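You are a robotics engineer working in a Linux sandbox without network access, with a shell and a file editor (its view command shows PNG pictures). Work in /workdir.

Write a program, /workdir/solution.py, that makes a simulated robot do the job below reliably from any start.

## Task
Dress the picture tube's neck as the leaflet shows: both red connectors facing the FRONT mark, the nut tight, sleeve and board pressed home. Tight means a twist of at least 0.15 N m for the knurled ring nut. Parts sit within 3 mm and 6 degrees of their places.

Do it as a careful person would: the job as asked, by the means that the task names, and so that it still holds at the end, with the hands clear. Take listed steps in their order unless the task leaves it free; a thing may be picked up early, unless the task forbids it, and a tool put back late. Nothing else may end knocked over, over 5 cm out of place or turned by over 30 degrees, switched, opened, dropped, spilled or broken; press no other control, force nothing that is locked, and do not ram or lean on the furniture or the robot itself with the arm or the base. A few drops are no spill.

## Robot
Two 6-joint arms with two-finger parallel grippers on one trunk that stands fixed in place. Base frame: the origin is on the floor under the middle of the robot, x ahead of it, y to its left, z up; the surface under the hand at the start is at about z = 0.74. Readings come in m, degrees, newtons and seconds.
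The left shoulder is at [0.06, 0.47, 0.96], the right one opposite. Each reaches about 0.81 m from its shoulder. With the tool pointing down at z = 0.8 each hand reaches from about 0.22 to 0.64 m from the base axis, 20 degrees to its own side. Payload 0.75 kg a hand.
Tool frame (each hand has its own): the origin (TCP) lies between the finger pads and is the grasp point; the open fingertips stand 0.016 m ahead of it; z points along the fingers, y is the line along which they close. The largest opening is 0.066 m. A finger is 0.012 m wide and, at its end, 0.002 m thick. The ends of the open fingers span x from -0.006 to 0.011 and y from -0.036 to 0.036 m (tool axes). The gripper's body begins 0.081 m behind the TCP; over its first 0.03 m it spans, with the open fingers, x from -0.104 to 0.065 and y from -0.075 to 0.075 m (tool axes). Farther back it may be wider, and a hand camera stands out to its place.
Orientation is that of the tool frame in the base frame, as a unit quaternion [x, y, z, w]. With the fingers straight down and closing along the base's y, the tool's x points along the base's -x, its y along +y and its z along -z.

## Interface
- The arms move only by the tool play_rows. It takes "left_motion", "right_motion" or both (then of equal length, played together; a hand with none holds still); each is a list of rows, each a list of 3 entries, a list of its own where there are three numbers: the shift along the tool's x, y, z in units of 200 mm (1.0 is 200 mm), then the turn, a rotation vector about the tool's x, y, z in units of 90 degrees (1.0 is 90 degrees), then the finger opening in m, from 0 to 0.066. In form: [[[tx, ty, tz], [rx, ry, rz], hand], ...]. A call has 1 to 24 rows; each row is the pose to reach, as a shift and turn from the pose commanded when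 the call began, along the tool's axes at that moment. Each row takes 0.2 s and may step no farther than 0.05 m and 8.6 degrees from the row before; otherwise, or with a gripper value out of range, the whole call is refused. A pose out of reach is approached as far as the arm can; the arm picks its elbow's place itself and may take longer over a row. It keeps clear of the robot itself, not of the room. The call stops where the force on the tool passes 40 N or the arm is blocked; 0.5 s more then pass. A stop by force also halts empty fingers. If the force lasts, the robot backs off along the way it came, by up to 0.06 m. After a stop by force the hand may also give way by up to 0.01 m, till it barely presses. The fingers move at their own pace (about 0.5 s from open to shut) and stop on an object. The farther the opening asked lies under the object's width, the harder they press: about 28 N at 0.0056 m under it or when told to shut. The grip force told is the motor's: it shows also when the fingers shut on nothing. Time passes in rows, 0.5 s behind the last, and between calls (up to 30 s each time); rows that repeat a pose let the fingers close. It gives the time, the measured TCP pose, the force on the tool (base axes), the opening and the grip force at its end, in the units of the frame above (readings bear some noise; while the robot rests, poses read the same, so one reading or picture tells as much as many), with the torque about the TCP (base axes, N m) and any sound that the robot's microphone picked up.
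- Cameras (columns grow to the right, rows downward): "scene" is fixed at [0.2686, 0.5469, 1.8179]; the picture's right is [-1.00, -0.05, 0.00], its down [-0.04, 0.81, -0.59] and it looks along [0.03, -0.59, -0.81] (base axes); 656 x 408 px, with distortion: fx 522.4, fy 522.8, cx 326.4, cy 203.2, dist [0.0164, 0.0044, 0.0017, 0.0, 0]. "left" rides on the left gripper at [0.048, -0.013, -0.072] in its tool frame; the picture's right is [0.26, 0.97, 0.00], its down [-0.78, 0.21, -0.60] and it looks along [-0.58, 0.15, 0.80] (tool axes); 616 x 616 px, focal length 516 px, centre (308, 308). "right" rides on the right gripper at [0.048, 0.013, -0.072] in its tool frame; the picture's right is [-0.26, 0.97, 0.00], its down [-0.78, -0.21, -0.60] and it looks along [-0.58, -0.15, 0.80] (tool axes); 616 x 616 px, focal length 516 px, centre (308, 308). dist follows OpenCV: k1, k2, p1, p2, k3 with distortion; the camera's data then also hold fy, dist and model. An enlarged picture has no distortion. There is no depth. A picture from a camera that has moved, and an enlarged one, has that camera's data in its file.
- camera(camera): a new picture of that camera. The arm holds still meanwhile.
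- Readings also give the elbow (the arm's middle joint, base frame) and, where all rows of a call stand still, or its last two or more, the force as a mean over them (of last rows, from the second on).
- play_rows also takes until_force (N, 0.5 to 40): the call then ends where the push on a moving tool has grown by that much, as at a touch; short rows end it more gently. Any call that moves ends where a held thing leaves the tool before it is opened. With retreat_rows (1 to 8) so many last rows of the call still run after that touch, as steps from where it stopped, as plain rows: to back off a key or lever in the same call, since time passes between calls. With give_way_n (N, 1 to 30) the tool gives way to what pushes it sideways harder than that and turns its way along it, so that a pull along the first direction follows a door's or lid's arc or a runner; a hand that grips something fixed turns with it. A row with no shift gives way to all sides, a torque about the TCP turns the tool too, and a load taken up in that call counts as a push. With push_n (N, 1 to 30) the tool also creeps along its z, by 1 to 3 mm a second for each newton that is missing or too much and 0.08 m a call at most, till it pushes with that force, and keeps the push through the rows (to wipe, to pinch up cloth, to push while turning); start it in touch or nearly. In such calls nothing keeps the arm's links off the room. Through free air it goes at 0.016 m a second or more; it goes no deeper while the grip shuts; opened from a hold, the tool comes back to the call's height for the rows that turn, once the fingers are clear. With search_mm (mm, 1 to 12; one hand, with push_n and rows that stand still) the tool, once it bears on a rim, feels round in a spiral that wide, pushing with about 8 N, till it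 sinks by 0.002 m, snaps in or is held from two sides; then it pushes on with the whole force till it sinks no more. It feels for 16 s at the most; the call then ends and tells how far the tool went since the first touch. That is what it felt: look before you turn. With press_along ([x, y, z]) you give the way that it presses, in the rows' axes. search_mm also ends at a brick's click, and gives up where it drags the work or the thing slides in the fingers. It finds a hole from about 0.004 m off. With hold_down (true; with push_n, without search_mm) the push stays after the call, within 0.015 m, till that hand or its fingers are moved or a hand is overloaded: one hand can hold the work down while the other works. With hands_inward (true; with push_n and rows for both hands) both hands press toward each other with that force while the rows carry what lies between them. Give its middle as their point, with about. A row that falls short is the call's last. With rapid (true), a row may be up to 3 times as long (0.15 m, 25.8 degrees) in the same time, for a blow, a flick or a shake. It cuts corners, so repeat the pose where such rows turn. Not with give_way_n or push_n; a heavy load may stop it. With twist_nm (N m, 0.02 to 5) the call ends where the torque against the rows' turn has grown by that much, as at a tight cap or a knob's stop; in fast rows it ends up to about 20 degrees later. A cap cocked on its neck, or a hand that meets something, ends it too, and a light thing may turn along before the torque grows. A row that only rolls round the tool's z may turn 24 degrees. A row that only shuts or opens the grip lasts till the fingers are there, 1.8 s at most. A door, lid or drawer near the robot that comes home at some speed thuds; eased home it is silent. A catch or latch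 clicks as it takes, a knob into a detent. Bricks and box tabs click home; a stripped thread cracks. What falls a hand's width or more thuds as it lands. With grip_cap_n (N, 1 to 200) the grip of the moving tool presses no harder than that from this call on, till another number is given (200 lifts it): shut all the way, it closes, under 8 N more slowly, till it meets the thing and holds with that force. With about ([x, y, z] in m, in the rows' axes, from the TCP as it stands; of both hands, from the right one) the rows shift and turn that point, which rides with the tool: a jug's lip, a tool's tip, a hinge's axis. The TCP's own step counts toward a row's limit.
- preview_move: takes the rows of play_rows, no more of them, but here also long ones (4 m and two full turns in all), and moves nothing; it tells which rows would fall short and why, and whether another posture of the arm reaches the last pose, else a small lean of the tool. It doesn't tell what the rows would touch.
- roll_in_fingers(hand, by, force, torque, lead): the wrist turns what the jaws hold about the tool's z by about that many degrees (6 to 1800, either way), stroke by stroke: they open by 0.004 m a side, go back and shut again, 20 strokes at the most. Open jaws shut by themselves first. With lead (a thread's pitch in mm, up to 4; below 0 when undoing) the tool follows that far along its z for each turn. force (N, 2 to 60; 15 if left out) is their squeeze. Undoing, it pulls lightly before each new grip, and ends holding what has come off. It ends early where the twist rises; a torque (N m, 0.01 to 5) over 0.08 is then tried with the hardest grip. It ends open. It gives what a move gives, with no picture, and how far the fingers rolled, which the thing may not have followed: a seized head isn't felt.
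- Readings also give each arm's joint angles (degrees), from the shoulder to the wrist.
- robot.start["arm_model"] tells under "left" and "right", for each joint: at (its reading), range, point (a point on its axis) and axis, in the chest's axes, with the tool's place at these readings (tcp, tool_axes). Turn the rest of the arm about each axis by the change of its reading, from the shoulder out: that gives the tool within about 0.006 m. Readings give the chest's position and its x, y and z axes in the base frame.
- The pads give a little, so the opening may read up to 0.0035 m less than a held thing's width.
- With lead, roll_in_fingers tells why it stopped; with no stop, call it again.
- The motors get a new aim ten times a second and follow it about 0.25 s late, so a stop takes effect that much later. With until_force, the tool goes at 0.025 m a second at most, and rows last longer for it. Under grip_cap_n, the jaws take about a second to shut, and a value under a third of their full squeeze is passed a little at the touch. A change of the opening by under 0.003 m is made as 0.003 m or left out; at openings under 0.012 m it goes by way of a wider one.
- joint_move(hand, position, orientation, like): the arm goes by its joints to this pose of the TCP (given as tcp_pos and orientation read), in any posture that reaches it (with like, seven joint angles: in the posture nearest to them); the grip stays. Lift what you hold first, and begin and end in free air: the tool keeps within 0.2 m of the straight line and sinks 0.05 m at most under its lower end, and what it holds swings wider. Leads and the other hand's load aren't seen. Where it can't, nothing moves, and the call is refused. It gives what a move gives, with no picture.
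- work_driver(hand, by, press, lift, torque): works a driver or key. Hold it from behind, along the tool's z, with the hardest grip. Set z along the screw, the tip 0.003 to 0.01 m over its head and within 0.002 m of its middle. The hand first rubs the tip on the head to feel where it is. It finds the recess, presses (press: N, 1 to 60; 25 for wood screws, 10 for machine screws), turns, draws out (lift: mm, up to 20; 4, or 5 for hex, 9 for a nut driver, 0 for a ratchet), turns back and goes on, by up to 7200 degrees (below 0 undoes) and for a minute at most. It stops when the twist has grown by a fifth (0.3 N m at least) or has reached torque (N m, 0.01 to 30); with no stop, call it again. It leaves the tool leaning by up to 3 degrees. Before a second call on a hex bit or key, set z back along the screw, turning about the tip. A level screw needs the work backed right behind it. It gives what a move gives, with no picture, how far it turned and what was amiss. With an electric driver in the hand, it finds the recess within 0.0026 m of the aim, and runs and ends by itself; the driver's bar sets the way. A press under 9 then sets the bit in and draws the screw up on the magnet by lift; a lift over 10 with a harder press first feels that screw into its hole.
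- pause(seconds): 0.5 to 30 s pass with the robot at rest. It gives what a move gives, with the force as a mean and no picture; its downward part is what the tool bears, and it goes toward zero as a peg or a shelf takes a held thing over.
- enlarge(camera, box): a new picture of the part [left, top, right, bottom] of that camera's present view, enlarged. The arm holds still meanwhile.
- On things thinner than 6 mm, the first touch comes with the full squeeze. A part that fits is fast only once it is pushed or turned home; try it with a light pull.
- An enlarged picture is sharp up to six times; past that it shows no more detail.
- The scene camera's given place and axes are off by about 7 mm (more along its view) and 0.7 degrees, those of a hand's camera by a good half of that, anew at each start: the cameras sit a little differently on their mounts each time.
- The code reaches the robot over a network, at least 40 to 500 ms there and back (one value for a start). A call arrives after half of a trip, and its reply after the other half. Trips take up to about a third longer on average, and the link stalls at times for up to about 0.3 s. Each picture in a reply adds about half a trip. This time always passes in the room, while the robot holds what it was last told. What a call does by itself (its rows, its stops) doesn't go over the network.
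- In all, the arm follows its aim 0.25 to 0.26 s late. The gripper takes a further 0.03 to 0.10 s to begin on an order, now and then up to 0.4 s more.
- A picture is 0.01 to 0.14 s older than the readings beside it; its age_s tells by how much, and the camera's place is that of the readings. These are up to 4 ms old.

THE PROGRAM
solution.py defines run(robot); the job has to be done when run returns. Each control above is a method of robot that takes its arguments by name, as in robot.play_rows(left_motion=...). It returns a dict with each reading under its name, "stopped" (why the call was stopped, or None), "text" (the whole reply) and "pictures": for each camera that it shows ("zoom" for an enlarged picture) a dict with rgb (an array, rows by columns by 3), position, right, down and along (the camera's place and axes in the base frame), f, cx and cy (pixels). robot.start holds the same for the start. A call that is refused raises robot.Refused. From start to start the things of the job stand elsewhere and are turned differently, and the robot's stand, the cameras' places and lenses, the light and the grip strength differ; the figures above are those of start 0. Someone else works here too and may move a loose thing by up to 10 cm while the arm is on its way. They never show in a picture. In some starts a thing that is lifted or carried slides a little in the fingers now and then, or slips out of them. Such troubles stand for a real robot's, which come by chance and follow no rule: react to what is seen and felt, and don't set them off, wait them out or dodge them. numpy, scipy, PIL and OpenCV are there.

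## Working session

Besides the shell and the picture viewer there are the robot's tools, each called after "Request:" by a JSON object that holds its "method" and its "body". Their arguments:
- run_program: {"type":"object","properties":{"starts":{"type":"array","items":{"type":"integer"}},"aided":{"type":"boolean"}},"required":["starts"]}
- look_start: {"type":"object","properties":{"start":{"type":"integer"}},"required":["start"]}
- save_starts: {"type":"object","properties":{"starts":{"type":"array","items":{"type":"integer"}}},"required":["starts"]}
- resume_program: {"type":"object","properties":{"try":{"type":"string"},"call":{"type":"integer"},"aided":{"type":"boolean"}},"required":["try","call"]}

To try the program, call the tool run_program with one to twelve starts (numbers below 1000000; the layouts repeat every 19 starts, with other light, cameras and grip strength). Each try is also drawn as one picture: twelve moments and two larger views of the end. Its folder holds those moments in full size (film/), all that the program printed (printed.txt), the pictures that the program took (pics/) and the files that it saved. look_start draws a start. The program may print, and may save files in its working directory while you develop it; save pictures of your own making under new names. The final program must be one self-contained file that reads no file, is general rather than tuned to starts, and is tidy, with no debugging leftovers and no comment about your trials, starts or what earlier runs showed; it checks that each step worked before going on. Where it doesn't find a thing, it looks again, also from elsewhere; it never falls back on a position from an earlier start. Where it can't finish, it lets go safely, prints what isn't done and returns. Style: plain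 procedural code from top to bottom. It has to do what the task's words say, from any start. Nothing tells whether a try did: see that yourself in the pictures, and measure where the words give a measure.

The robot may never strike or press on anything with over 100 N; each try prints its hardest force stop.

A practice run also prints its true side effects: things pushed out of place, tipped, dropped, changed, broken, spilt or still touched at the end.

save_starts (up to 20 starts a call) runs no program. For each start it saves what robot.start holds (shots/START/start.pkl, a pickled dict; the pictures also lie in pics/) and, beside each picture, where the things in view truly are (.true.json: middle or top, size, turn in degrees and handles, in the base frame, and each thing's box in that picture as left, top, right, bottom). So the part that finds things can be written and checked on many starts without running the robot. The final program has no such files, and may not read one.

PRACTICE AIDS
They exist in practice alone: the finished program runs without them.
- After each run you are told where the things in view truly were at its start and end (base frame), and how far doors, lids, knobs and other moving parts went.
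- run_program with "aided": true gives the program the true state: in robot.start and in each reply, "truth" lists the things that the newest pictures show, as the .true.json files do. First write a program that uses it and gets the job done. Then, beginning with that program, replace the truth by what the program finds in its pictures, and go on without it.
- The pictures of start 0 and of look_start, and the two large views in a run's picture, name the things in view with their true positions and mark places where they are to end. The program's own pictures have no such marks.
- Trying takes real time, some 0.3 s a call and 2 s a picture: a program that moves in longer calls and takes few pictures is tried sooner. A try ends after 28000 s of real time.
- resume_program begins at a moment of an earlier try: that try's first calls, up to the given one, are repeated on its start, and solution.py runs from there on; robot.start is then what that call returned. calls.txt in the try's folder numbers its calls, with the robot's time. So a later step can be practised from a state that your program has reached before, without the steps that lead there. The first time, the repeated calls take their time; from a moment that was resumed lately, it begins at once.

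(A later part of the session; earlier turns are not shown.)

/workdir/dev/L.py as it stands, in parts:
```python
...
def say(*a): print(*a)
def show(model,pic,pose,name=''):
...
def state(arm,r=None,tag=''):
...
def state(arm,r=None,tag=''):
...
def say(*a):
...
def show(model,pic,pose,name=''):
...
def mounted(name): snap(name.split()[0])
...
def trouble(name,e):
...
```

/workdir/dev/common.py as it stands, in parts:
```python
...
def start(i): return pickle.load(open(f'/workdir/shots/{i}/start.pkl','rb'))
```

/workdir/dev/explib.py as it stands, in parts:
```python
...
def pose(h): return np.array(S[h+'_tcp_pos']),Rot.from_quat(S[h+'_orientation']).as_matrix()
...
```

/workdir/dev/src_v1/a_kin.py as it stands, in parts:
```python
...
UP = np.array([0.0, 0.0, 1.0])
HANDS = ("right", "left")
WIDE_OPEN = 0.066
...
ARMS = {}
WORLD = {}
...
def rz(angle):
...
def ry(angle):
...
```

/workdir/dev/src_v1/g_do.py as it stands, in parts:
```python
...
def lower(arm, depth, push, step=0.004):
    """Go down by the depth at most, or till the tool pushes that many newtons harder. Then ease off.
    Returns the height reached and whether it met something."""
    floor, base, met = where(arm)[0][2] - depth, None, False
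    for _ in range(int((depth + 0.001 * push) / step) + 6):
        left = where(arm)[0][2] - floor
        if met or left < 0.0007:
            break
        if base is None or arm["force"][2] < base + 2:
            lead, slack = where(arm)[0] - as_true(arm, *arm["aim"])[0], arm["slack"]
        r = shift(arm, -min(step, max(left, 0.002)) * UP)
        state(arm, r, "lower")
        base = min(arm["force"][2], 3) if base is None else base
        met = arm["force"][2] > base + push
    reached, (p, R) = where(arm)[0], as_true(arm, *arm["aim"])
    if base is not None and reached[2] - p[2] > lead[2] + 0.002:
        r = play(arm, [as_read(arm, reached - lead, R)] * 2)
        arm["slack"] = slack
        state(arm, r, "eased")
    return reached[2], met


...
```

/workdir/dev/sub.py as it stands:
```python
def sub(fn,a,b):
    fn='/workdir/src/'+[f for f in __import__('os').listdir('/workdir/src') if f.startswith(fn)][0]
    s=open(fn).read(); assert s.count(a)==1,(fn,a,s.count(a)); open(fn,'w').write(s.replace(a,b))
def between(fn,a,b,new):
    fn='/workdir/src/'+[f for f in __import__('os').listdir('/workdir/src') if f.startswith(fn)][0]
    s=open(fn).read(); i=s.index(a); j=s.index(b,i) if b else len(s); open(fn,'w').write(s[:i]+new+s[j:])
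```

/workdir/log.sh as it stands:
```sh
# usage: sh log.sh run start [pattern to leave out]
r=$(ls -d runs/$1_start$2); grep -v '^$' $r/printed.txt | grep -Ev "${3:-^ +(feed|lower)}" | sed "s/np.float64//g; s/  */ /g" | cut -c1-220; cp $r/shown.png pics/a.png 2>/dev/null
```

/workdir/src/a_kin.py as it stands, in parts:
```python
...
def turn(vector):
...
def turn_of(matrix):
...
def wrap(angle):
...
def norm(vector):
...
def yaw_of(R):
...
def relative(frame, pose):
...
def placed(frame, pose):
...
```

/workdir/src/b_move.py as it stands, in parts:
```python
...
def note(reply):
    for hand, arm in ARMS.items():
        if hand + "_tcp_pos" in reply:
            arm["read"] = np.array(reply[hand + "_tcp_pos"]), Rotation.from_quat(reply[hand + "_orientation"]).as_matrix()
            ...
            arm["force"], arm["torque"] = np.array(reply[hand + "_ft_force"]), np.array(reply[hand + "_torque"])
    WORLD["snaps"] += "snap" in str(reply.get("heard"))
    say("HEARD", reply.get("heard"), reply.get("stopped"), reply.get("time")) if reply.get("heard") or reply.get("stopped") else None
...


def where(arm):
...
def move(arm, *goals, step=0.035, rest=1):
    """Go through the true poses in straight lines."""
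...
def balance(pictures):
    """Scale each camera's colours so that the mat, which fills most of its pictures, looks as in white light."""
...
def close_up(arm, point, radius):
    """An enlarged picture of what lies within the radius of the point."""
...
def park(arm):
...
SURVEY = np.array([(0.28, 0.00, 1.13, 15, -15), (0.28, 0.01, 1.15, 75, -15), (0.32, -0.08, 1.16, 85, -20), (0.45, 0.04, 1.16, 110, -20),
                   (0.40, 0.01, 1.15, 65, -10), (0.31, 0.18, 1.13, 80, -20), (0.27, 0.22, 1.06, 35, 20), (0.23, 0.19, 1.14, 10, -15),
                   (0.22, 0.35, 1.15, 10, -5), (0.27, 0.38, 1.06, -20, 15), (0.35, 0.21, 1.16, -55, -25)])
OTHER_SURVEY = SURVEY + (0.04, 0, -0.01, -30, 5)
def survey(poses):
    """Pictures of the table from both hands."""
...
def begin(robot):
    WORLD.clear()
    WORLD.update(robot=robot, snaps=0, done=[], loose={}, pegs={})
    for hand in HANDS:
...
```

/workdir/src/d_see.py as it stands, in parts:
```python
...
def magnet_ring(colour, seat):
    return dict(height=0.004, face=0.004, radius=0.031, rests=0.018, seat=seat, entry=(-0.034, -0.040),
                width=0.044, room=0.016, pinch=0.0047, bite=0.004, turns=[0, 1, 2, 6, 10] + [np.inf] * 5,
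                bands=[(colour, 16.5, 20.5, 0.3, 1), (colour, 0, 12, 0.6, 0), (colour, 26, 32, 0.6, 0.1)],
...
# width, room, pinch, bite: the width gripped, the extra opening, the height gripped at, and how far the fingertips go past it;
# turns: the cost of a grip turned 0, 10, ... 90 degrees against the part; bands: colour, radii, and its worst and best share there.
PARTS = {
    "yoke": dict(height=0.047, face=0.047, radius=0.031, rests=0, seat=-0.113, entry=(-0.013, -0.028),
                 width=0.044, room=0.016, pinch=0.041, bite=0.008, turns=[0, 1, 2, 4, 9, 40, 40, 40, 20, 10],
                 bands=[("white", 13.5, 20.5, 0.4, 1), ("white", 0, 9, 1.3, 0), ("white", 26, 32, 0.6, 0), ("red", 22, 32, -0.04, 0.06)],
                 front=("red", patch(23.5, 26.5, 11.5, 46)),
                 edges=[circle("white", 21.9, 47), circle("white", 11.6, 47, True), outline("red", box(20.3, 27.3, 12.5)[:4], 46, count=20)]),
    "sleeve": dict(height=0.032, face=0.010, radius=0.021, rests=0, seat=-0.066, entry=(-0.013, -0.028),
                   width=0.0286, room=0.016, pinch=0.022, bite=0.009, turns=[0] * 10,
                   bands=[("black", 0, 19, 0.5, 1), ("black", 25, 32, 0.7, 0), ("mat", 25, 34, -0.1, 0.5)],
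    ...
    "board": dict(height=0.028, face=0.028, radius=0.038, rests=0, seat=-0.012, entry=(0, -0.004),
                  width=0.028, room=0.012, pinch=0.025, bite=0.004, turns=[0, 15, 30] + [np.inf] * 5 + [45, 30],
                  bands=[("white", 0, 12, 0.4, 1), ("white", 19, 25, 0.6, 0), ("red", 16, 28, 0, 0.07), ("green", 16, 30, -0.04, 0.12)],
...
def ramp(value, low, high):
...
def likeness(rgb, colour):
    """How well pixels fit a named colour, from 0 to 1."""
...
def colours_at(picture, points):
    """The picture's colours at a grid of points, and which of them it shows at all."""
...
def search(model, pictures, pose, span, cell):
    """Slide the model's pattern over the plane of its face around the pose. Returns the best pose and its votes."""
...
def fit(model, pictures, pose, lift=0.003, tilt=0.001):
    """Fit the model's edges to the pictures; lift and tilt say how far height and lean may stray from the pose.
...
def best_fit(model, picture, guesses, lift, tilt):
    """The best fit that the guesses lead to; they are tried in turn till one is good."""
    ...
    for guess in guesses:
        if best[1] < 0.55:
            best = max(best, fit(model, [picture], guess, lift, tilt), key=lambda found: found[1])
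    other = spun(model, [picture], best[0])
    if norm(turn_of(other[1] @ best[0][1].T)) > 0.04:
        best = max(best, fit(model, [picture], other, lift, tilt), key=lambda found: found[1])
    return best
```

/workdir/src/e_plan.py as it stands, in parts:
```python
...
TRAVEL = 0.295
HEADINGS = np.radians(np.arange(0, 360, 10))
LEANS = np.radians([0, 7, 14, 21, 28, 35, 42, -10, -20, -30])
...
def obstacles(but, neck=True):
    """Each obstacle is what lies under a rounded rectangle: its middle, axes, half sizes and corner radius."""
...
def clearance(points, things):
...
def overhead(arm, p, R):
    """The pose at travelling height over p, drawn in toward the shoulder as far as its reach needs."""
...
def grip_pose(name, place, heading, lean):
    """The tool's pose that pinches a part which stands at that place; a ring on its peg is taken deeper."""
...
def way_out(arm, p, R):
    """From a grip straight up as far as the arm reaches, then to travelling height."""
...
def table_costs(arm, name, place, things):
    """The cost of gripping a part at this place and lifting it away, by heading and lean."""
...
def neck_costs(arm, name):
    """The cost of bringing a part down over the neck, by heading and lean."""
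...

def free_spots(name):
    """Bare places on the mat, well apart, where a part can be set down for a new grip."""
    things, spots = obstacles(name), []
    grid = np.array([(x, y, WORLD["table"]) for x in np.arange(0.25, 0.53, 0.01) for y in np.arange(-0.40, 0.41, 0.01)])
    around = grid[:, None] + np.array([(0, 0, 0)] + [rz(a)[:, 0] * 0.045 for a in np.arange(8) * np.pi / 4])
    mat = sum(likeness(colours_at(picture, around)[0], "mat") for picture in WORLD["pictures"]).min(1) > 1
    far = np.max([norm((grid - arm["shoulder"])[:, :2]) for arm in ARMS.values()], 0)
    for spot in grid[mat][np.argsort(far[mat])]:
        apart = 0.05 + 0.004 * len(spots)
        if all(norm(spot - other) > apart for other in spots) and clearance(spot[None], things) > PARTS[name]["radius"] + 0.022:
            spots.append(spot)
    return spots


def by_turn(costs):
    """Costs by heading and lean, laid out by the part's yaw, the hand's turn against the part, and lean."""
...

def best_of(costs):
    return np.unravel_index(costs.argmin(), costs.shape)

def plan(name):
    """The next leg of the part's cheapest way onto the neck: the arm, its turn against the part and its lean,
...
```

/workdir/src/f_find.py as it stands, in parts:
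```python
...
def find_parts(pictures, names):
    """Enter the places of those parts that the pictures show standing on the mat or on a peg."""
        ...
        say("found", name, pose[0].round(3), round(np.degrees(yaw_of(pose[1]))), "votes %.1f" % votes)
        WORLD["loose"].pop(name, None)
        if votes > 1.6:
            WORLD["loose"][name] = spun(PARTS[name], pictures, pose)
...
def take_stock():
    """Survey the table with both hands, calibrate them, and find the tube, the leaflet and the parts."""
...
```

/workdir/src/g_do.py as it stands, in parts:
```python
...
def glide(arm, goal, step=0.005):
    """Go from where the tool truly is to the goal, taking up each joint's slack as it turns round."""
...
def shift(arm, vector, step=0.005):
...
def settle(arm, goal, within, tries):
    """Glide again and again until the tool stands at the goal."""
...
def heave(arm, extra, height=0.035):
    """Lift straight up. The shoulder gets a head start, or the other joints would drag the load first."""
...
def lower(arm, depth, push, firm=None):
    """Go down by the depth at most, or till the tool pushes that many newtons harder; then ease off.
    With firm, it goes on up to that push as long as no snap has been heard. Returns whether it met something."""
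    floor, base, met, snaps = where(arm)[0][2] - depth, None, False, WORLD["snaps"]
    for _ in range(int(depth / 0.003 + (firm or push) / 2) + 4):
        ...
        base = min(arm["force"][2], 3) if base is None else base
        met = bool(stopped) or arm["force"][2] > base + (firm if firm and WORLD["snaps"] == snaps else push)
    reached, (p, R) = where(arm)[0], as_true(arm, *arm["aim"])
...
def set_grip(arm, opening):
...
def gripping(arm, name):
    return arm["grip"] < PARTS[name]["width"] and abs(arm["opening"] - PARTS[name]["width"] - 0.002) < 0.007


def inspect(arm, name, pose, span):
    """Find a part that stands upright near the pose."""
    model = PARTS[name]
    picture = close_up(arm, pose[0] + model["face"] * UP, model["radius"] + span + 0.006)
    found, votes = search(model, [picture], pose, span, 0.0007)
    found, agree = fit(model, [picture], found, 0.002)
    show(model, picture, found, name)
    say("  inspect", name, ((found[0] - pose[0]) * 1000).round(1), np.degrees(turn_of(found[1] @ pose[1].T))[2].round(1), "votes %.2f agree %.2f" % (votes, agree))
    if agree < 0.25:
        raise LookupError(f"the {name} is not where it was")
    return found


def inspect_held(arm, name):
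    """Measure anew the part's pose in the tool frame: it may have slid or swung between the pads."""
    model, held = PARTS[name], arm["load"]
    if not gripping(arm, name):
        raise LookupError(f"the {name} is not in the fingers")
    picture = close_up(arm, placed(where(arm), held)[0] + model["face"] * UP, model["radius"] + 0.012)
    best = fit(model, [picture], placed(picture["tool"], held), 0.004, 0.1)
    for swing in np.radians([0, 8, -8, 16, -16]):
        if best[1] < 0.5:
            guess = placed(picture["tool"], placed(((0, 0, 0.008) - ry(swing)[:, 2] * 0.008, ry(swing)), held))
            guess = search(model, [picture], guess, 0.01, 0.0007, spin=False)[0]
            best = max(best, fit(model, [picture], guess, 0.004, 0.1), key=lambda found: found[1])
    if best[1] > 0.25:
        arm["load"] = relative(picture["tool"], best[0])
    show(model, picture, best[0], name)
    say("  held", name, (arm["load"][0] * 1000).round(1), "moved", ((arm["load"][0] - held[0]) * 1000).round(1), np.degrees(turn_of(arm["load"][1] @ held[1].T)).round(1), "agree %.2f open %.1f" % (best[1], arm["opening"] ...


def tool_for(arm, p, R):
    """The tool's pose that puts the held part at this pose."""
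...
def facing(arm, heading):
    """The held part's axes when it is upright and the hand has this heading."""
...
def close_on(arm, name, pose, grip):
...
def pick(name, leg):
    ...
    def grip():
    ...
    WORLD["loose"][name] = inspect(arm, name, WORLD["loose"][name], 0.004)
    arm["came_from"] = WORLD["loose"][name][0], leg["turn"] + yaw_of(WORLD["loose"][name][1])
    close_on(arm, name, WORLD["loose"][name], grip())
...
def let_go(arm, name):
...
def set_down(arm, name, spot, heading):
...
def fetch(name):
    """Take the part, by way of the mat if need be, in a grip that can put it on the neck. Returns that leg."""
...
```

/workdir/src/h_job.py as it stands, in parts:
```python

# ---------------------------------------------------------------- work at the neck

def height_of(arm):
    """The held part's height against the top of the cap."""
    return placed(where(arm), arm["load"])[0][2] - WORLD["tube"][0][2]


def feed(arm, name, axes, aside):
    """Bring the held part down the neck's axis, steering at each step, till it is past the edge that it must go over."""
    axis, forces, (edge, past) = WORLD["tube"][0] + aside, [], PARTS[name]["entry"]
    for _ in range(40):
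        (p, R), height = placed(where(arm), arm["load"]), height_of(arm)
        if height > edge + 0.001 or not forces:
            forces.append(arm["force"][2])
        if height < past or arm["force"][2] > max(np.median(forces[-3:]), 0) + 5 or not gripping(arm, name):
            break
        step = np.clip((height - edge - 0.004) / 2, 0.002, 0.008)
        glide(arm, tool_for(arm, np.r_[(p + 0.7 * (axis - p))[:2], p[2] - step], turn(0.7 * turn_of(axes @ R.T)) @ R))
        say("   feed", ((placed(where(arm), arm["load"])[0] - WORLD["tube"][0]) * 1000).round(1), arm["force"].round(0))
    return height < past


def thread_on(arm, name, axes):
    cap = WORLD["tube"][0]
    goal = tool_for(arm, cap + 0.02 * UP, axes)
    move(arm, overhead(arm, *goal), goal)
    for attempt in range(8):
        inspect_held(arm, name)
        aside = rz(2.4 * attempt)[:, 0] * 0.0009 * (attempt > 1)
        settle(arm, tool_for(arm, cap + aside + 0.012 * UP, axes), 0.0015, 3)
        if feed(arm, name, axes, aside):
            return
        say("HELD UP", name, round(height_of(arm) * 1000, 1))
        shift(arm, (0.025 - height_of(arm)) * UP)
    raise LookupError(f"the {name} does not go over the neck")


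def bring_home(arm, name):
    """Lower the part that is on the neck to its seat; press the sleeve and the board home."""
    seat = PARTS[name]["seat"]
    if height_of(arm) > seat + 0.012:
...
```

View /workdir/pics/a.png

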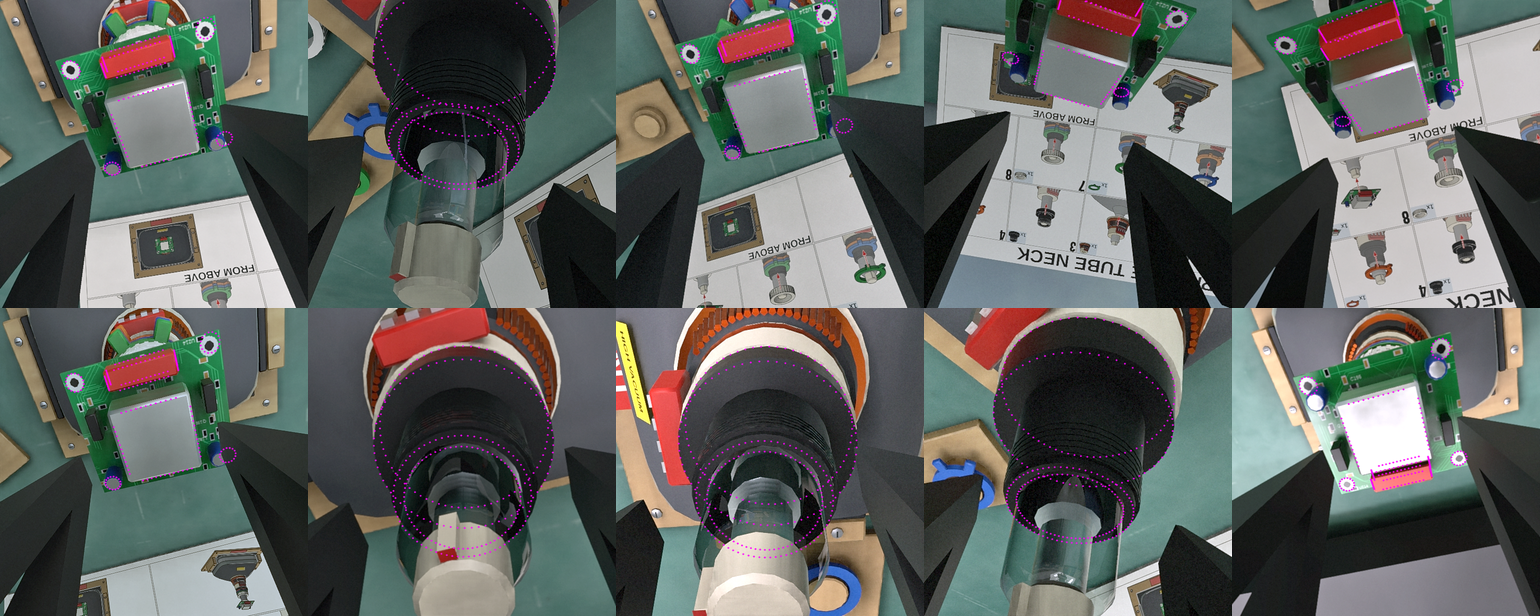

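```bash
cd /workdir && for f in runs/032_*/printed.txt; do echo $(echo $f | cut -c15-16) $(grep -E "^bottom (yoke|sleeve|board|nut)" $f | cut -c8-) "| sec" $(grep -c stroke $f); done; sh log.sh 032 44 xxx | sed -n '/leg board.*None/,$p' | cut -c1-120; sh log.sh 032 51 xxx | sed -n '/leg green/,/CHECKPOINT green/p' | cut -c1-120 | grep -B3 -A1 -E "HELD"
```

```text
40 yoke 0.2 snaps 0 sleeve -2.6 snaps 1 nut 4.0 snaps 1 board 1.0 snaps 2 | sec 8
41 yoke 0.1 snaps 0 sleeve -2.4 snaps 1 nut 5.2 snaps 1 board 0.7 snaps 2 | sec 8
42 yoke 0.2 snaps 0 sleeve -3.0 snaps 1 nut 5.3 snaps 1 board 0.0 snaps 2 | sec 12
43 | sec 0
44 yoke 0.4 snaps 0 sleeve -2.6 snaps 1 nut 4.5 snaps 1 board 2.6 snaps 2 | sec 12
45 yoke 0.4 snaps 0 sleeve 0.9 snaps 1 nut 4.8 snaps 1 board 0.9 snaps 2 | sec 8
46 yoke 0.3 snaps 0 sleeve -3.9 snaps 1 nut 4.7 snaps 1 board 0.4 snaps 2 | sec 9
47 yoke -0.4 snaps 0 sleeve -3.4 snaps 1 | sec 0
48 yoke 0.4 snaps 0 sleeve -2.6 snaps 1 nut 4.1 snaps 1 board -0.4 snaps 2 | sec 8
49 yoke -2.3 snaps 0 | sec 0
51 yoke 0.5 snaps 0 sleeve -4.3 snaps 1 nut 4.4 snaps 1 board -0.3 snaps 2 | sec 8
56 yoke 0.6 snaps 0 sleeve 0.7 snaps 1 nut 3.7 snaps 1 board 0.4 snaps 2 | sec 10
leg board right lean 28 turn 180 cost 25 None
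#48 inspect board [-1.2 -0.6 -1.5] 0.6 votes 0.27 agree 0.61
#49 inspect board [-0.1 -0.2 0. ] 0.2 votes 0.27 agree 0.51
#50 held board [12.2 -0.8 35. ] moved [-0.4 -1.4 -0.5] [ 2.1 0.4 -0.9] agree 0.50 open 26.9
#51 held board [12. -0.6 35.3] moved [-0.2 0.2 0.2] [-0.8 -0.1 -0.1] agree 0.57 open 26.9
#52 held board [12.6 -0.5 34.6] moved [ 0.6 0. -0.7] [0.8 1.3 1. ] agree 0.56 open 26.9
 feed [0.1 1. 5.1] [-5. -8. -2.]
 feed [-0.2 1.2 4.9] [ 3. 4. -1.]
 feed [ 0.1 -1.3 0.5] [ 6. 10. 0.]
 feed [ 0.6 -0.6 0.9] [5. 7. 0.]
 feed [ 0.9 -0.2 -0.7] [3. 6. 6.]
HELD UP board -0.7
#53 held board [12.7 -0.5 34.4] moved [ 0.1 0.1 -0.1] [-0.1 0.1 -0.1] agree 0.56 open 26.9
 feed [ 0.2 0.6 12.6] [1. 3. 1.]
 feed [0.4 0.6 6.4] [3. 4. 1.]
 feed [-0.8 -0.6 -1.7] [6. 9. 2.]
 feed [-0.8 -0.7 -1.4] [ 0. 1. -2.]
 feed [-0.1 0.3 -1. ] [3. 7. 3.]
 feed [-0.1 0.3 -0.9] [4. 8. 2.]
 feed [-0.7 -0.6 -4.8] [-5. -5. -1.]
 lower [-5.1 -1. 29.6] lag [-1.1 1.1 5.2] -0.1 F [-1. -0. 2.] o 26.9
 lower [-5.3 -0.7 29.1] lag [-1.2 1.5 7.9] 0.3 F [-2. 2. 11.] o 26.9
 lower [-5.2 -0.8 29. ] lag [-1.1 1.4 10.8] 0.4 F [-3. -1. 12.] o 26.9
 lower [-5.3 -0.9 28.8] lag [-1.2 1.4 13.6] 0.8 F [-3. -1. 14.] o 26.9
 lower [-5.2 -0.6 27.9] lag [-1. 1.7 15.7] 0.9 F [-4. -2. 15.] o 26.9
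 lower [-5.2 -0.6 27.9] lag [-0.9 1.8 18.7] 1.0 F [-6. -3. 17.] o 26.9
 lower [-5.2 -0.6 27.8] lag [-0.8 1.9 21.6] 0.9 F [-7. -6. 18.] o 26.9
 lower [-5.3 -0.6 27.6] lag [-0.8 2. 24.4] 1.0 F [-6. -5. 19.] o 26.9
 lower [-5.3 -0.6 27.6] lag [-0.7 2.2 27.4] 0.9 F [-8. -6. 20.] o 26.9
HEARD snap None 984.5
 lower [-5.3 -0.4 26.7] lag [-0.7 2.5 29.5] 1.0 F [-9. -7. 23.] o 27.1
 lower [-5.2 -0.3 26.5] lag [-0.5 2.7 32.3] 1.2 F [-10. -8. 25.] o 27.1
bottom board 2.6 snaps 2
#54 on neck board [ 0.4 -0.2 0.9] [-0.1 -0.4 3.3] agree 0.49
CHECKPOINT board 993.9
The neck is dressed.
 feed [ -1. -0.2 -30.8] [-1. -2. 0.]
 feed [ 1.3 -0.1 -32.3] [-1. -2. -1.]
 feed [ 0.2 -0.6 -35.2] [3. 2. 7.]
HELD UP green ring -35.2
#35 held green ring [-2.2 0.1 14.6] moved [ 0. 0. -0.1] [ 0.1 -0.2 0.5] agree 0.60 open 42.7
--
 feed [ 1.6 -1. -33.8] [1. 0. 2.]
 feed [ 1.7 -0.7 -34.2] [ 2. -1. 6.]
 feed [ 1.3 -0.5 -34.6] [ 2. -2. 7.]
HELD UP green ring -34.6
#36 held green ring [-2.5 0.1 14.6] moved [-0.3 0. 0. ] [ 0.2 -4.8 -1.2] agree 0.64 open 42.7
```

```bash
cd /workdir && for f in runs/03[02]_*/printed.txt; do echo -n "$(grep -B1 'HEARD snap' $f | grep -v HEARD | sed -E 's/.*lag \[([^]]*)\].*F \[([^]]*)\].*/\2/' | awk '{printf "%s ", $NF}') | "; done; echo; for f in runs/032_*/printed.txt; do grep -E "^ *stroke" $f | tail -1 | sed -E 's/ +/ /g; s/\] \[.*lag \[[^]]*\]/] twist/' | cut -c1-120; done
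```

```text
 |  | 3. -- 17.  | 2. -- 20.  | 4. -- 19.  | 4. -- 19.  | 3. -- 19.  |  | 1. -- 20.  | 8. -- 23.  | 2. -- 19.  | 2.  | 2. -- 20.  |  | 6. -- 14.  | 2. -- 17.  | 
 stroke [0.09 0.02 0.07 0.02 0.03 0.14 0.18 0.19 0.29 0.31] twist 2.6 F [-1. -1. 5.] o 38.9
 stroke [0.03 0.02 0.01 0.04 0.02 0.16 0.25 0.24 0.32] twist 2.4 F [3. 3. 8.] o 38.6
 stroke [0.27 0.28 0.32] twist 1.2 F [6. 5. 0.] o 39.9
 stroke [0.31] twist 1.3 F [7. 4. 1.] o 38.9
 stroke [0. 0.03 0.04 0.02 0.05 0.18 0.22 0.23 0.32] twist 2.3 F [-3. -4. 2.] o 39.4
 stroke [0.23 0.41] twist 2.7 F [-1. -2. 4.] o 38.7
 stroke [0.04 0.03 0.04 0.05 0.12 0.11 0.3 ] twist 2.2 F [-4. -6. 1.] o 38.8
 stroke [0. 0.05 0.04 0.03 0.07 0.05 0.02 0.08 0.08 0.16 0.06 0.35] twist 2.8 F [1. 1. 1.] o 38.6
 stroke [0.28 0.34] twist 0.8 F [12. 12. -1.] o 39.8
```

```bash
cd /workdir && python3 - <<'E'
import sys; sys.path.insert(0,'dev')
from sub import *
# grips by signed turn
sub('d','turns=[0, 1, 2, 6, 10] + [np.inf] * 5,','turns=[3, 4, 5, 7, 10] + [np.inf] * 10 + [6, 2, 1, 0],')
sub('d','turns=[0, 1, 2, 4, 9, 40, 40, 40, 20, 10],','turns=[3, 4, 5, 7, 10, 40, 40, 40, 20, 10, 20, 40, 40, 40, 40, 5, 2, 1, 0],')
s=open('src/d_see.py').read().replace('turns=[0] * 10','turns=[0] * 19'); open('src/d_see.py','w').write(s)
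sub('d','turns=[0, 15, 30] + [np.inf] * 5 + [45, 30],','turns=[0, 15, 30] + [np.inf] * 5 + [45, 30, 45] + [np.inf] * 5 + [30, 15, 0],')
sub('d','turned 0, 10, ... 90 degrees','turned 0, 10, ... 180 degrees')
between('e','def free_spots','def by_turn','''def free_spots(name):
    """Bare places on the mat, well apart, where a part can be set down for a new grip, each with a cost near the mat's edge."""
    things, spots = obstacles(name), []
    grid = np.stack(np.broadcast_arrays(np.arange(0.1, 0.7, 0.01)[:, None], np.arange(-0.6, 0.6, 0.01), WORLD["table"]), -1)
    mat = (sum(likeness(colours_at(picture, grid)[0], "mat") for picture in WORLD["pictures"]) > 1).astype(np.uint8)
    bare = grid[(cv2.distanceTransform(mat, cv2.DIST_L2, 5) > 4.4) & (grid[..., 0] < 0.53) & (np.abs(grid[..., 1]) < 0.41)]
    border = cv2.convexHull(grid[mat > 0][:, :2].astype(np.float32))
    for spot in sorted(bare, key=lambda spot: max(norm((spot - arm["shoulder"])[:2]) for arm in ARMS.values())):
        apart = 0.04 + 0.004 * len(spots)
        if all(norm(spot - other) > apart for other in spots) and clearance(spot[None], things) > PARTS[name]["radius"] + 0.022:
            spots.append(spot)
    return spots, np.array([30 * ramp(cv2.pointPolygonTest(border, spot[:2], True), 0.12, 0.05) for spot in spots])


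''')
between('e','def plan(name)',None,'''def turn_costs(name):
    return np.array(PARTS[name]["turns"], float)[np.round(np.abs(wrap(HEADINGS)) / HEADINGS[1]).astype(int), None]


def mounting_costs(name):
    """The cost of mounting by hand, the part's yaw, the hand's turn against the part, and lean."""
    costs = by_turn([neck_costs(arm, name) for arm in ARMS.values()]) + np.where(turn_costs(name) > 10, np.inf, 0)
    if "front" in PARTS[name]:
        costs[:, np.abs(wrap(HEADINGS - yaw_of(WORLD["tube"][1]))) > HEADINGS[1] / 2] = np.inf
    return costs


def best_leg(name, costs, spots):
    """The arm, its turn against the part and its lean, where the part goes (None for the neck) and the hand's heading there."""
    if np.isinf(costs.min()):
        raise RuntimeError(f"there is no free way to take the {name} to the neck")
    hand, spot, yaw, hand_turn, lean = np.unravel_index(costs.argmin(), costs.shape)
    return dict(arm=ARMS[HANDS[hand]], turn=HEADINGS[hand_turn], lean=LEANS[lean], spot=spots[spot],
                heading=HEADINGS[yaw] + HEADINGS[hand_turn], cost=costs.min())


def plan(name):
    """The next leg of the part's cheapest way onto the neck, with up to three stops on the mat for a new grip."""
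    (place, axes), things, grips = WORLD["loose"][name], obstacles(name), turn_costs(name)
    yaw = round(yaw_of(axes) / HEADINGS[1]) % len(HEADINGS)
    here = np.array([by_turn(table_costs(arm, name, place, things))[yaw] + grips for arm in ARMS.values()])
    ends = at_neck = mounting_costs(name)[:, None]
    spots, risks = [], []
    if (here + at_neck.min((1, 2))).min() > (70 if PARTS[name]["rests"] else 45):
        spots, risks = free_spots(name)
    if spots:
        there = by_turn([[table_costs(arm, name, spot, things) for spot in spots] for arm in ARMS.values()])
        for _ in range(3):
            onward = (there + grips + ends.min((1, 2))[:, None, None]).min((0, 3, 4)) + risks[:, None] + 30
            ends = np.concatenate([at_neck, there + onward[..., None, None]], 1)
    return best_leg(name, here[:, None, None] + ends, [None] + spots)
''')
between('e','def best_of','def turn_costs','')

sub('g','''    return arm["grip"] < PARTS[name]["width"] and abs(arm["opening"] - PARTS[name]["width"] - 0.002) < 0.007''','''    return arm["opening"] > arm["grip"] + 0.004 and abs(arm["opening"] - PARTS[name]["width"] - 0.002) < 0.007''')
between('g','def inspect(arm','def tool_for','''def inspect(arm, name, pose, span):
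    """Find a part that stands upright near the pose."""
    model = PARTS[name]
    picture = close_up(arm, pose[0] + model["face"] * UP, model["radius"] + span + 0.006)
    p, R = search(model, [picture], pose, span, 0.0007)[0]
    nearby = [(p + rz(a)[:, 0] * r, R) for r in (0.006, 0.012) for a in np.arange(6) * np.pi / 3]
    found, agree = best_fit(model, picture, [(p, R), pose] + nearby, 0.002, 0.001)
    show(model, picture, found, name)
    say("  inspect", name, ((found[0] - pose[0]) * 1000).round(1), np.degrees(turn_of(found[1] @ pose[1].T))[2].round(1), "agree %.2f" % agree)
    if agree < 0.33:
        raise LookupError(f"the {name} is not where it was")
    return found


def inspect_held(arm, name):
    """Measure anew the part's pose in the tool frame: it may have slid or swung between the pads."""
    model, held = PARTS[name], arm["load"]
    if not gripping(arm, name):
        raise LookupError(f"the {name} is not in the fingers")
    picture = close_up(arm, placed(where(arm), held)[0] + model["face"] * UP, model["radius"] + 0.012)
    guesses = [placed(picture["tool"], placed(((UP - ry(swing)[:, 2]) * 0.008, ry(swing)), held)) for swing in np.radians([0, 8, -8, 16, -16])]
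    searched = (search(model, [picture], guess, 0.01, 0.0007)[0] for guess in guesses)
    found, agree = best_fit(model, picture, itertools.chain(guesses[:1], searched), 0.004, 0.1)
    if agree > 0.3:
        arm["load"] = relative(picture["tool"], found)
    show(model, picture, found, name)
    say("  held", name, (arm["load"][0] * 1000).round(1), "moved", ((arm["load"][0] - held[0]) * 1000).round(1), np.degrees(turn_of(arm["load"][1] @ held[1].T)).round(1), "agree %.2f open %.1f" % (agree, arm["opening"] * 1000))


''')
sub('d','''        if best[1] < 0.55:
            best = max(best, fit(model, [picture], guess, lift, tilt), key=lambda found: found[1])
''','''        best = max(best, fit(model, [picture], guess, lift, tilt), key=lambda found: found[1])
        if best[1] > 0.55:
            break
''')
E
cat dev/v2.py
```

```text
import sys; sys.path.insert(0,'/workdir/dev')
from L import *
import glob
for fn in sorted(glob.glob('/workdir/dev/w??.pkl')):
    if len(sys.argv)>1 and fn[-6:-4] not in sys.argv[1:]: continue
    ARMS.clear(); WORLD.clear(); load_world(fn); t0=time.time(); WORLD['done']=[]
    cap=WORLD['tube'][0]
    for a in ARMS.values(): a['knows_neck']=norm((cap-a['shoulder'])[:2])<0.66
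    out=[]
    for name in PARTS:
        legs=[]
        try:
            for k in range(5):
                leg=plan(name); legs.append('%s%.0f/%.0f(%.0f)'%(leg['arm']['name'][0],D(leg['lean']),D(leg['turn']),leg['cost']))
                if leg['spot'] is None: break
                WORLD['loose'][name]=(leg['spot'],rz(leg['heading']-leg['turn']))
        except RuntimeError as e: legs.append('FAIL')
        del WORLD['loose'][name]; WORLD['done'].append(name)
        out.append(name[:3]+':'+'>'.join(legs))
    print(fn[-6:-4],*['%.2f'%norm((cap-a['shoulder'])[:2]) for a in ARMS.values()],' '.join(out),'%.0fs'%(time.time()-t0),flush=True)
```

```bash
cd /workdir && python3 - <<'E'
import sys; sys.path.insert(0,'dev')
from sub import *
sub('b','''    WORLD["snaps"] += "snap" in str(reply.get("heard"))''','''    WORLD["snapped"] |= "snap" in str(reply.get("heard"))''')
sub('b','snaps=0,','snapped=False,')
sub('g','floor, base, met, snaps = where(arm)[0][2] - depth, None, False, WORLD["snaps"]','floor, base, met = where(arm)[0][2] - depth, None, False')
sub('g','(firm if firm and WORLD["snaps"] == snaps else push)','(firm if firm and not WORLD["snapped"] else push)')
sub('f','''        WORLD["loose"].pop(name, None)\n''','')
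open('src/h_job.py','w').write('''

# ---------------------------------------------------------------- work at the neck

PRESSED = ("sleeve", "board")
TIGHT = 0.42


def height_of(arm):
    """The held part's height against the top of the cap."""
    return placed(where(arm), arm["load"])[0][2] - WORLD["tube"][0][2]


def off_front(R):
    return wrap(yaw_of(R) - yaw_of(WORLD["tube"][1]))


def swivel(arm, angle, sink=0.0):
    """Turn the tool about the neck's axis."""
    (p, R), cap = where(arm), WORLD["tube"][0]
    glide(arm, (cap + rz(angle) @ (p - cap) - sink * UP, rz(angle) @ R))


def feed(arm, name, axes, aside):
    """Bring the held part down the neck's axis, steering at each step, till it is past the edge that it must go over."""
    axis, forces, (edge, past) = WORLD["tube"][0] + aside, [], PARTS[name]["entry"]
    for _ in range(40):
        (p, R), height = placed(where(arm), arm["load"]), height_of(arm)
        if height > edge + 0.001 or not forces:
            forces.append(arm["force"][2])
        if height < past or arm["force"][2] > max(np.median(forces[-3:]), 0) + 5 or not gripping(arm, name):
            break
        step = np.clip((height - edge - 0.004) / 2, 0.002, 0.008)
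        glide(arm, tool_for(arm, np.r_[(p + 0.7 * (axis - p))[:2], p[2] - step], turn(0.7 * turn_of(axes @ R.T)) @ R))
        say("   feed", ((placed(where(arm), arm["load"])[0] - WORLD["tube"][0]) * 1000).round(1), arm["force"].round(0))
    return height < past


def thread_on(leg, name):
    """Take the held part over the cap and down the neck; where it is held up, lift it, look again and aim a little aside."""
    arm, cap = leg["arm"], WORLD["tube"][0]
    axes = WORLD["tube"][1] if "front" in PARTS[name] else facing(arm, leg["heading"])
    goal = tool_for(arm, cap + 0.02 * UP, axes)
    move(arm, overhead(arm, *goal), goal)
    for attempt in range(8):
        inspect_held(arm, name)
        aside = rz(2.4 * attempt)[:, 0] * 0.0009 * (attempt > 1)
        settle(arm, tool_for(arm, cap + aside + 0.012 * UP, axes), 0.0015, 3)
        if feed(arm, name, axes, aside):
            return
        say("HELD UP", name, round(height_of(arm) * 1000, 1))
        shift(arm, (0.025 - height_of(arm)) * UP)
    raise LookupError(f"the {name} does not go over the neck")


def bring_home(arm, name):
    """Set the held part straight once more just over its seat, lower it or press it home, and let go."""
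    seat = PARTS[name]["seat"]
    if "front" in PARTS[name] and name not in PRESSED:
        shift(arm, (seat + 0.007 - height_of(arm)) * UP)
        inspect_held(arm, name)
        error = off_front(placed(where(arm), arm["load"])[1])
        if abs(error) > np.radians(1):
            swivel(arm, -error)
    elif height_of(arm) > seat + 0.012:
        shift(arm, (seat + 0.008 - height_of(arm)) * UP)
    if name in PRESSED:
        lower(arm, height_of(arm) - seat + 0.008, 22, firm=33)
    elif "ring" in name:
        lower(arm, height_of(arm) - seat - 0.002, 4)
    else:
        lower(arm, height_of(arm) - seat + 0.006, 6 if name == "yoke" else 3)
    say("bottom", name, round((height_of(arm) - seat) * 1000, 1), "snapped", WORLD["snapped"])
    let_go(arm, name)


def approach_neck(name):
    """Bring an empty hand over the neck, in a posture that can take the part there."""
    leg = best_leg(name, (mounting_costs(name) + turn_costs(name))[:, None], [None])
    above = grip_pose(name, WORLD["tube"][0] + 0.014 * UP, leg["heading"], leg["lean"])
    leg["arm"]["grip"] = WIDE_OPEN
    move(leg["arm"], overhead(leg["arm"], *above), above, rest=3)
    return leg


def look_at_neck(arm, name):
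    """The part's pose on the neck, looked for from its seat upward."""
    model, (cap, axes) = PARTS[name], WORLD["tube"]
    for level in np.arange(model["seat"], 0.001, 0.02):
        picture = close_up(arm, cap + (level + model["face"] + 0.005) * UP, model["radius"] + 0.014)
        pose, agree = best_fit(model, picture, [(cap + (level + z) * UP, axes) for z in (0, 0.005, 0.01, 0.015)], 0.003, 0.03)
        show(model, picture, pose, name)
        say("  on neck", name, ((pose[0] - cap - model["seat"] * UP) * 1000).round(1), np.degrees(turn_of(pose[1] @ axes.T)).round(1), "agree %.2f" % agree)
        if agree > 0.28:
            return pose
    raise LookupError(f"the {name} is not to be seen on the neck")


def over_seat(name, pose):
    return pose[0][2] - WORLD["tube"][0][2] - PARTS[name]["seat"]


def sits_right(name, pose):
    if name in PRESSED:
        return WORLD["snapped"] and over_seat(name, pose) < 0.006
    if name == "nut":
        return over_seat(name, pose) < 0.007 and pose[1][2, 2] > np.cos(np.radians(4))
    return over_seat(name, pose) < 0.0025 and abs(off_front(pose[1])) < np.radians(3.5)


def make_sure(leg, name):
    """Look at the part on the neck, and take it again for as long as it does not sit right."""
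    arm, model = leg["arm"], PARTS[name]
    for _ in range(5):
        pose = look_at_neck(arm, name)
        if sits_right(name, pose):
            return
        say("AGAIN", name)
        heading = leg["turn"] + yaw_of(pose[1]) if "front" in model else leg["heading"]
        p, R = grip_pose(name, pose[0] + 0.0008 * UP, heading, leg["lean"])
        arm["grip"] = model["width"] + model["room"]
        settle(arm, (p + 0.015 * UP, R), 0.0015, 3)
        close_on(arm, name, pose, (p, R))
        if height_of(arm) > model["entry"][1]:
            heave(arm, 0.7, 0.025 - height_of(arm))
            thread_on(leg, name)
        bring_home(arm, name)
    raise RuntimeError(f"the {name} does not come to sit right")


def stroke_for(arm):
    """The lean, first heading and angle of the stroke that suits this arm best for turning the nut."""
    costs, best = neck_costs(arm, "nut"), (-np.inf,)
    for (i, heading), (j, lean), steps in itertools.product(enumerate(HEADINGS), enumerate(LEANS), range(4, 17)):
        worth = 2 * steps - costs[i - np.arange(steps + 1), j].max()
        if worth > best[0]:
            best = worth, lean, heading, steps * HEADINGS[1]
    if len(best) == 1:
        raise RuntimeError("the hand has no room to turn the nut")
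    return best[1:]


def tighten(arm):
    """Screw the nut down stroke by stroke, going back well above the rings' tabs, till the twist is well over what is asked."""
    lean, heading, angle = stroke_for(arm)
    p, R = grip_pose("nut", WORLD["tube"][0] + (PARTS["nut"]["seat"] + 0.0025) * UP, heading, lean)
    say("stroke", np.degrees([lean, heading, angle]))
    twist, arm["grip"] = 0, 0.054
    for _ in range(int(np.radians(2400) / angle)):
        move(arm, (p + 0.014 * UP, R))
        settle(arm, (p, R), 0.001, 4)
        set_grip(arm, 0.031)
        if not gripping(arm, "nut"):
            raise LookupError("the nut is not between the fingers")
        shift(arm, -0.001 * UP)
        turned = 0
        out = []  # dev
        while turned < angle and twist < TIGHT:
            step = np.radians(15 if twist < 0.12 else 4)
            swivel(arm, -step, 0.0001)
            turned, twist = turned + step, arm["torque"][2]
            out.append(twist)  # dev
        state(arm, "stroke %s" % np.round(out, 2))
        let_go(arm, "nut")
        if twist >= TIGHT:
            break
    if twist < TIGHT or over_seat("nut", look_at_neck(arm, "nut")) > 0.0025:
        raise RuntimeError("the nut does not come down tight")


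def withdraw(name):
    """Put back what is held, and bring both hands up and away."""
    for arm in ARMS.values():
        holds = arm["load"] is not None and gripping(arm, name)
        if where(arm)[0][2] < WORLD["table"] + TRAVEL - 0.02 or arm["load"]:
            if not holds:
                set_grip(arm, max(arm["opening"], PARTS[name]["width"] + 0.008))
            heave(arm, 0.3, 0.03)
            move(arm, *way_out(arm, *where(arm)))
        if holds:
            set_down(arm, name, *WORLD["came_from"])
        arm["load"] = None
        park(arm)


def dress(name):
    """Mount one part. After a surprise, look for it on the table and on the neck, and go on from where it is."""
    WORLD["snapped"] = False
    for attempt in range(8):
        try:
            if attempt:
                withdraw(name)
                WORLD["loose"].pop(name, None)
                find_parts(survey(SURVEY if attempt % 2 else OTHER_SURVEY), [part for part in PARTS if part not in WORLD["done"]])
            if name in WORLD["loose"]:
                leg = fetch(name)
                thread_on(leg, name)
                bring_home(leg["arm"], name)
            else:
                leg = approach_neck(name)
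            make_sure(leg, name)
            if name == "nut":
                tighten(leg["arm"])
            move(leg["arm"], *way_out(leg["arm"], *where(leg["arm"])))
            return
        except LookupError as surprise:
            print(f"Looking again: {surprise}.")
            trouble(name, surprise)  # dev
    raise RuntimeError(f"the {name} could not be mounted")


def run(robot):
    begin(robot)
    name = next(iter(PARTS))
    try:
        take_stock()
        mounted("stock")  # dev
        for name in PARTS:
            dress(name)
            WORLD["done"].append(name)
            mounted(name)  # dev
        print("The neck is dressed.")
    except (RuntimeError, LookupError, robot.Refused) as reason:
        print(f"Stopped, because {reason}. Not done: {', '.join(part for part in PARTS if part not in WORLD['done'])}.")
    try:
        if "table" in WORLD:
            withdraw(name)
    except (LookupError, robot.Refused) as reason:
        print(f"The hands could not be parked: {reason}.")
''')
sub('g','arm["came_from"] = ','WORLD["came_from"] = ')
s=open('dev/v2.py').read().replace("WORLD['done']=[]","WORLD['done']=[]; balance(WORLD['pictures'])"); open('dev/v2.py','w').write(s)
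E
python3 dev/v2.py 19 20 21 22 23 24 26 27 28 > /tmp/o1 & python3 dev/v2.py 29 30 31 32 33 34 35 36 > /tmp/o2; wait; cat /tmp/o1 /tmp/o2
```

```text
19 0.39 0.75 yok:r35/270(41) sle:r7/60(11) ora:r0/210(17) blu:r0/320(12) gre:r0/170(8) nut:r0/260(9) boa:r0/0(0) 4s
20 0.53 0.63 yok:l28/150(36) sle:l28/260(21) ora:r0/210(19) blu:r0/320(14) gre:r0/170(8) nut:r0/250(2) boa:l0/180(58)>r0/180(5) 13s
21 0.47 0.72 yok:r14/0(29) sle:r35/40(32) ora:r0/200(19) blu:r0/320(19) gre:r0/170(8) nut:r0/170(1) boa:l-10/0(45)>r0/0(7) 13s
22 0.54 0.63 yok:l35/90(50) sle:l28/290(21) ora:r0/200(21) blu:r0/320(12) gre:r0/180(10) nut:r7/80(8) boa:r42/180(69)>r0/0(4) 22s
23 0.61 0.62 yok:l21/270(81)>l35/160(26) sle:l28/280(20) ora:r14/210(43) blu:r28/170(52) gre:r21/180(27) nut:r21/300(15) boa:l0/0(60)>l35/180(30) 24s
24 0.43 0.70 yok:r14/180(17) sle:r0/110(4) ora:r0/210(17) blu:r0/320(13) gre:r0/180(9) nut:r7/240(7) boa:r21/0(21) 4s
26 0.44 0.74 yok:r0/180(3) sle:r35/40(31) ora:r14/40(26) blu:r0/320(21) gre:r7/350(18) nut:r0/190(13) boa:l0/180(47)>r7/0(11) 11s
27 0.47 0.72 yok:r21/90(32) sle:l21/350(44)>r0/10(6) ora:r0/200(19) blu:r0/320(15) gre:r0/180(6) nut:r0/10(5) boa:r0/0(1) 14s
28 0.46 0.72 yok:r0/270(19) sle:l-10/180(57)>r14/10(16) ora:r0/200(19) blu:r0/320(18) gre:r0/180(8) nut:r7/170(6) boa:r0/0(7) 13s
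29 0.50 0.61 yok:r0/160(8) sle:l28/300(22) ora:r0/200(22) blu:r0/320(17) gre:r0/180(7) nut:r7/190(5) boa:r7/0(19) 3s
30 0.61 0.70 yok:l14/270(86)>r28/190(21) sle:l-20/100(54)>r21/80(16) ora:r21/210(31) blu:r28/170(47) gre:r14/210(28) nut:r21/90(15) boa:l7/180(60)>r28/180(22) 31s
31 0.56 0.56 yok:r14/90(64)>r14/200(12) sle:l7/260(9) ora:r7/210(25) blu:r0/320(26) gre:r0/180(13) nut:r14/90(13) boa:l0/0(61)>l14/180(14) 20s
32 0.47 0.65 yok:l35/90(48) sle:l35/240(27) ora:r0/200(19) blu:r0/320(15) gre:r0/170(7) nut:r0/240(3) boa:l0/0(41)>r7/0(11) 18s
33 0.53 0.63 yok:r0/180(12) sle:l28/280(20) ora:r0/210(18) blu:r0/320(16) gre:r0/180(8) nut:r7/200(5) boa:l0/180(51)>r21/180(21) 13s
34 0.47 0.65 yok:l35/90(39) sle:l35/250(24) ora:r0/200(18) blu:r0/320(18) gre:r0/180(7) nut:r7/190(9) boa:r0/0(21) 4s
35 0.47 0.65 yok:l35/150(36) sle:l35/260(24) ora:r0/200(19) blu:r0/320(15) gre:r0/180(5) nut:r7/190(10) boa:l0/180(41)>r7/0(11) 11s
36 0.43 0.69 yok:r0/180(6) sle:r14/20(16) ora:r0/200(19) blu:r0/320(16) gre:r0/180(7) nut:r7/170(5) boa:r0/0(11) 4s
```

```bash
cd /workdir && python3 - <<'E'
import sys; sys.path.insert(0,'dev')
from sub import *
sub('d','turns=[3, 4, 5, 7, 10] + [np.inf] * 10 + [6, 2, 1, 0],','turns=[3, 4, 5, 7] + [np.inf] * 11 + [6, 2, 1, 0],')
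s=open('dev/v2.py').read().replace("        legs=[]\n","        legs=[]\n        if __import__('os').environ.get('ONLY','') not in name: del WORLD['loose'][name]; WORLD['done'].append(name); continue\n"); open('dev/v2.py','w').write(s)
E
ONLY=ring python3 dev/v2.py
```

```text
19 0.39 0.75 ora:r0/210(17) blu:r0/150(15) gre:r0/170(8) 2s
20 0.53 0.63 ora:r0/210(19) blu:r0/150(17) gre:r0/170(8) 2s
21 0.47 0.72 ora:r0/200(19) blu:r0/160(19) gre:r0/170(8) 2s
22 0.54 0.63 ora:r0/200(21) blu:r0/150(15) gre:r0/180(10) 2s
23 0.61 0.62 ora:r14/210(43) blu:r28/170(52) gre:r21/180(27) 1s
24 0.43 0.70 ora:r0/210(17) blu:r0/150(15) gre:r0/180(9) 2s
26 0.44 0.74 ora:r-10/190(54)>r0/180(0) blu:r0/150(24) gre:r7/350(18) 9s
27 0.47 0.72 ora:r0/200(19) blu:r0/150(18) gre:r0/180(6) 2s
28 0.46 0.72 ora:r0/200(19) blu:r0/160(19) gre:r0/180(8) 2s
29 0.50 0.61 ora:r0/200(22) blu:r0/160(19) gre:r0/180(7) 2s
30 0.61 0.70 ora:r21/210(31) blu:r28/170(47) gre:r14/210(28) 1s
31 0.56 0.56 ora:r7/210(25) blu:r0/150(29) gre:r0/180(13) 2s
32 0.47 0.65 ora:r0/200(19) blu:r0/150(18) gre:r0/170(7) 2s
33 0.53 0.63 ora:r0/210(18) blu:r0/150(18) gre:r0/180(8) 2s
34 0.47 0.65 ora:r0/200(18) blu:r0/160(19) gre:r0/180(7) 2s
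35 0.47 0.65 ora:r0/200(19) blu:r0/150(17) gre:r0/180(5) 2s
36 0.43 0.69 ora:r0/200(19) blu:r0/150(18) gre:r0/180(7) 2s
```

```bash
cd /workdir && python3 dev/build.py dev && cat > dev/sum.py <<'E'
import sys,re,glob
for f in sorted(glob.glob('/workdir/runs/%s_*/printed.txt'%sys.argv[1]),key=lambda f:int(re.search(r'start(\d+)',f)[1])):
    L=open(f).read().split('\n'); out=[]
    for l in L:
        if l.startswith(('Looking','Stopped','HELD UP','CRASH','AGAIN','The ','TRUTH')) or 'thud' in l or 'crack' in l:
            out.append(re.sub(r'; the commanded.*|the \w+ arm was stopped: |Looking again: |stopped in | Not done.*','',l)[:90])
    print(re.search(r'start(\d+)',f)[1],' | '.join(out))
E
```

```text
1392 lines
```

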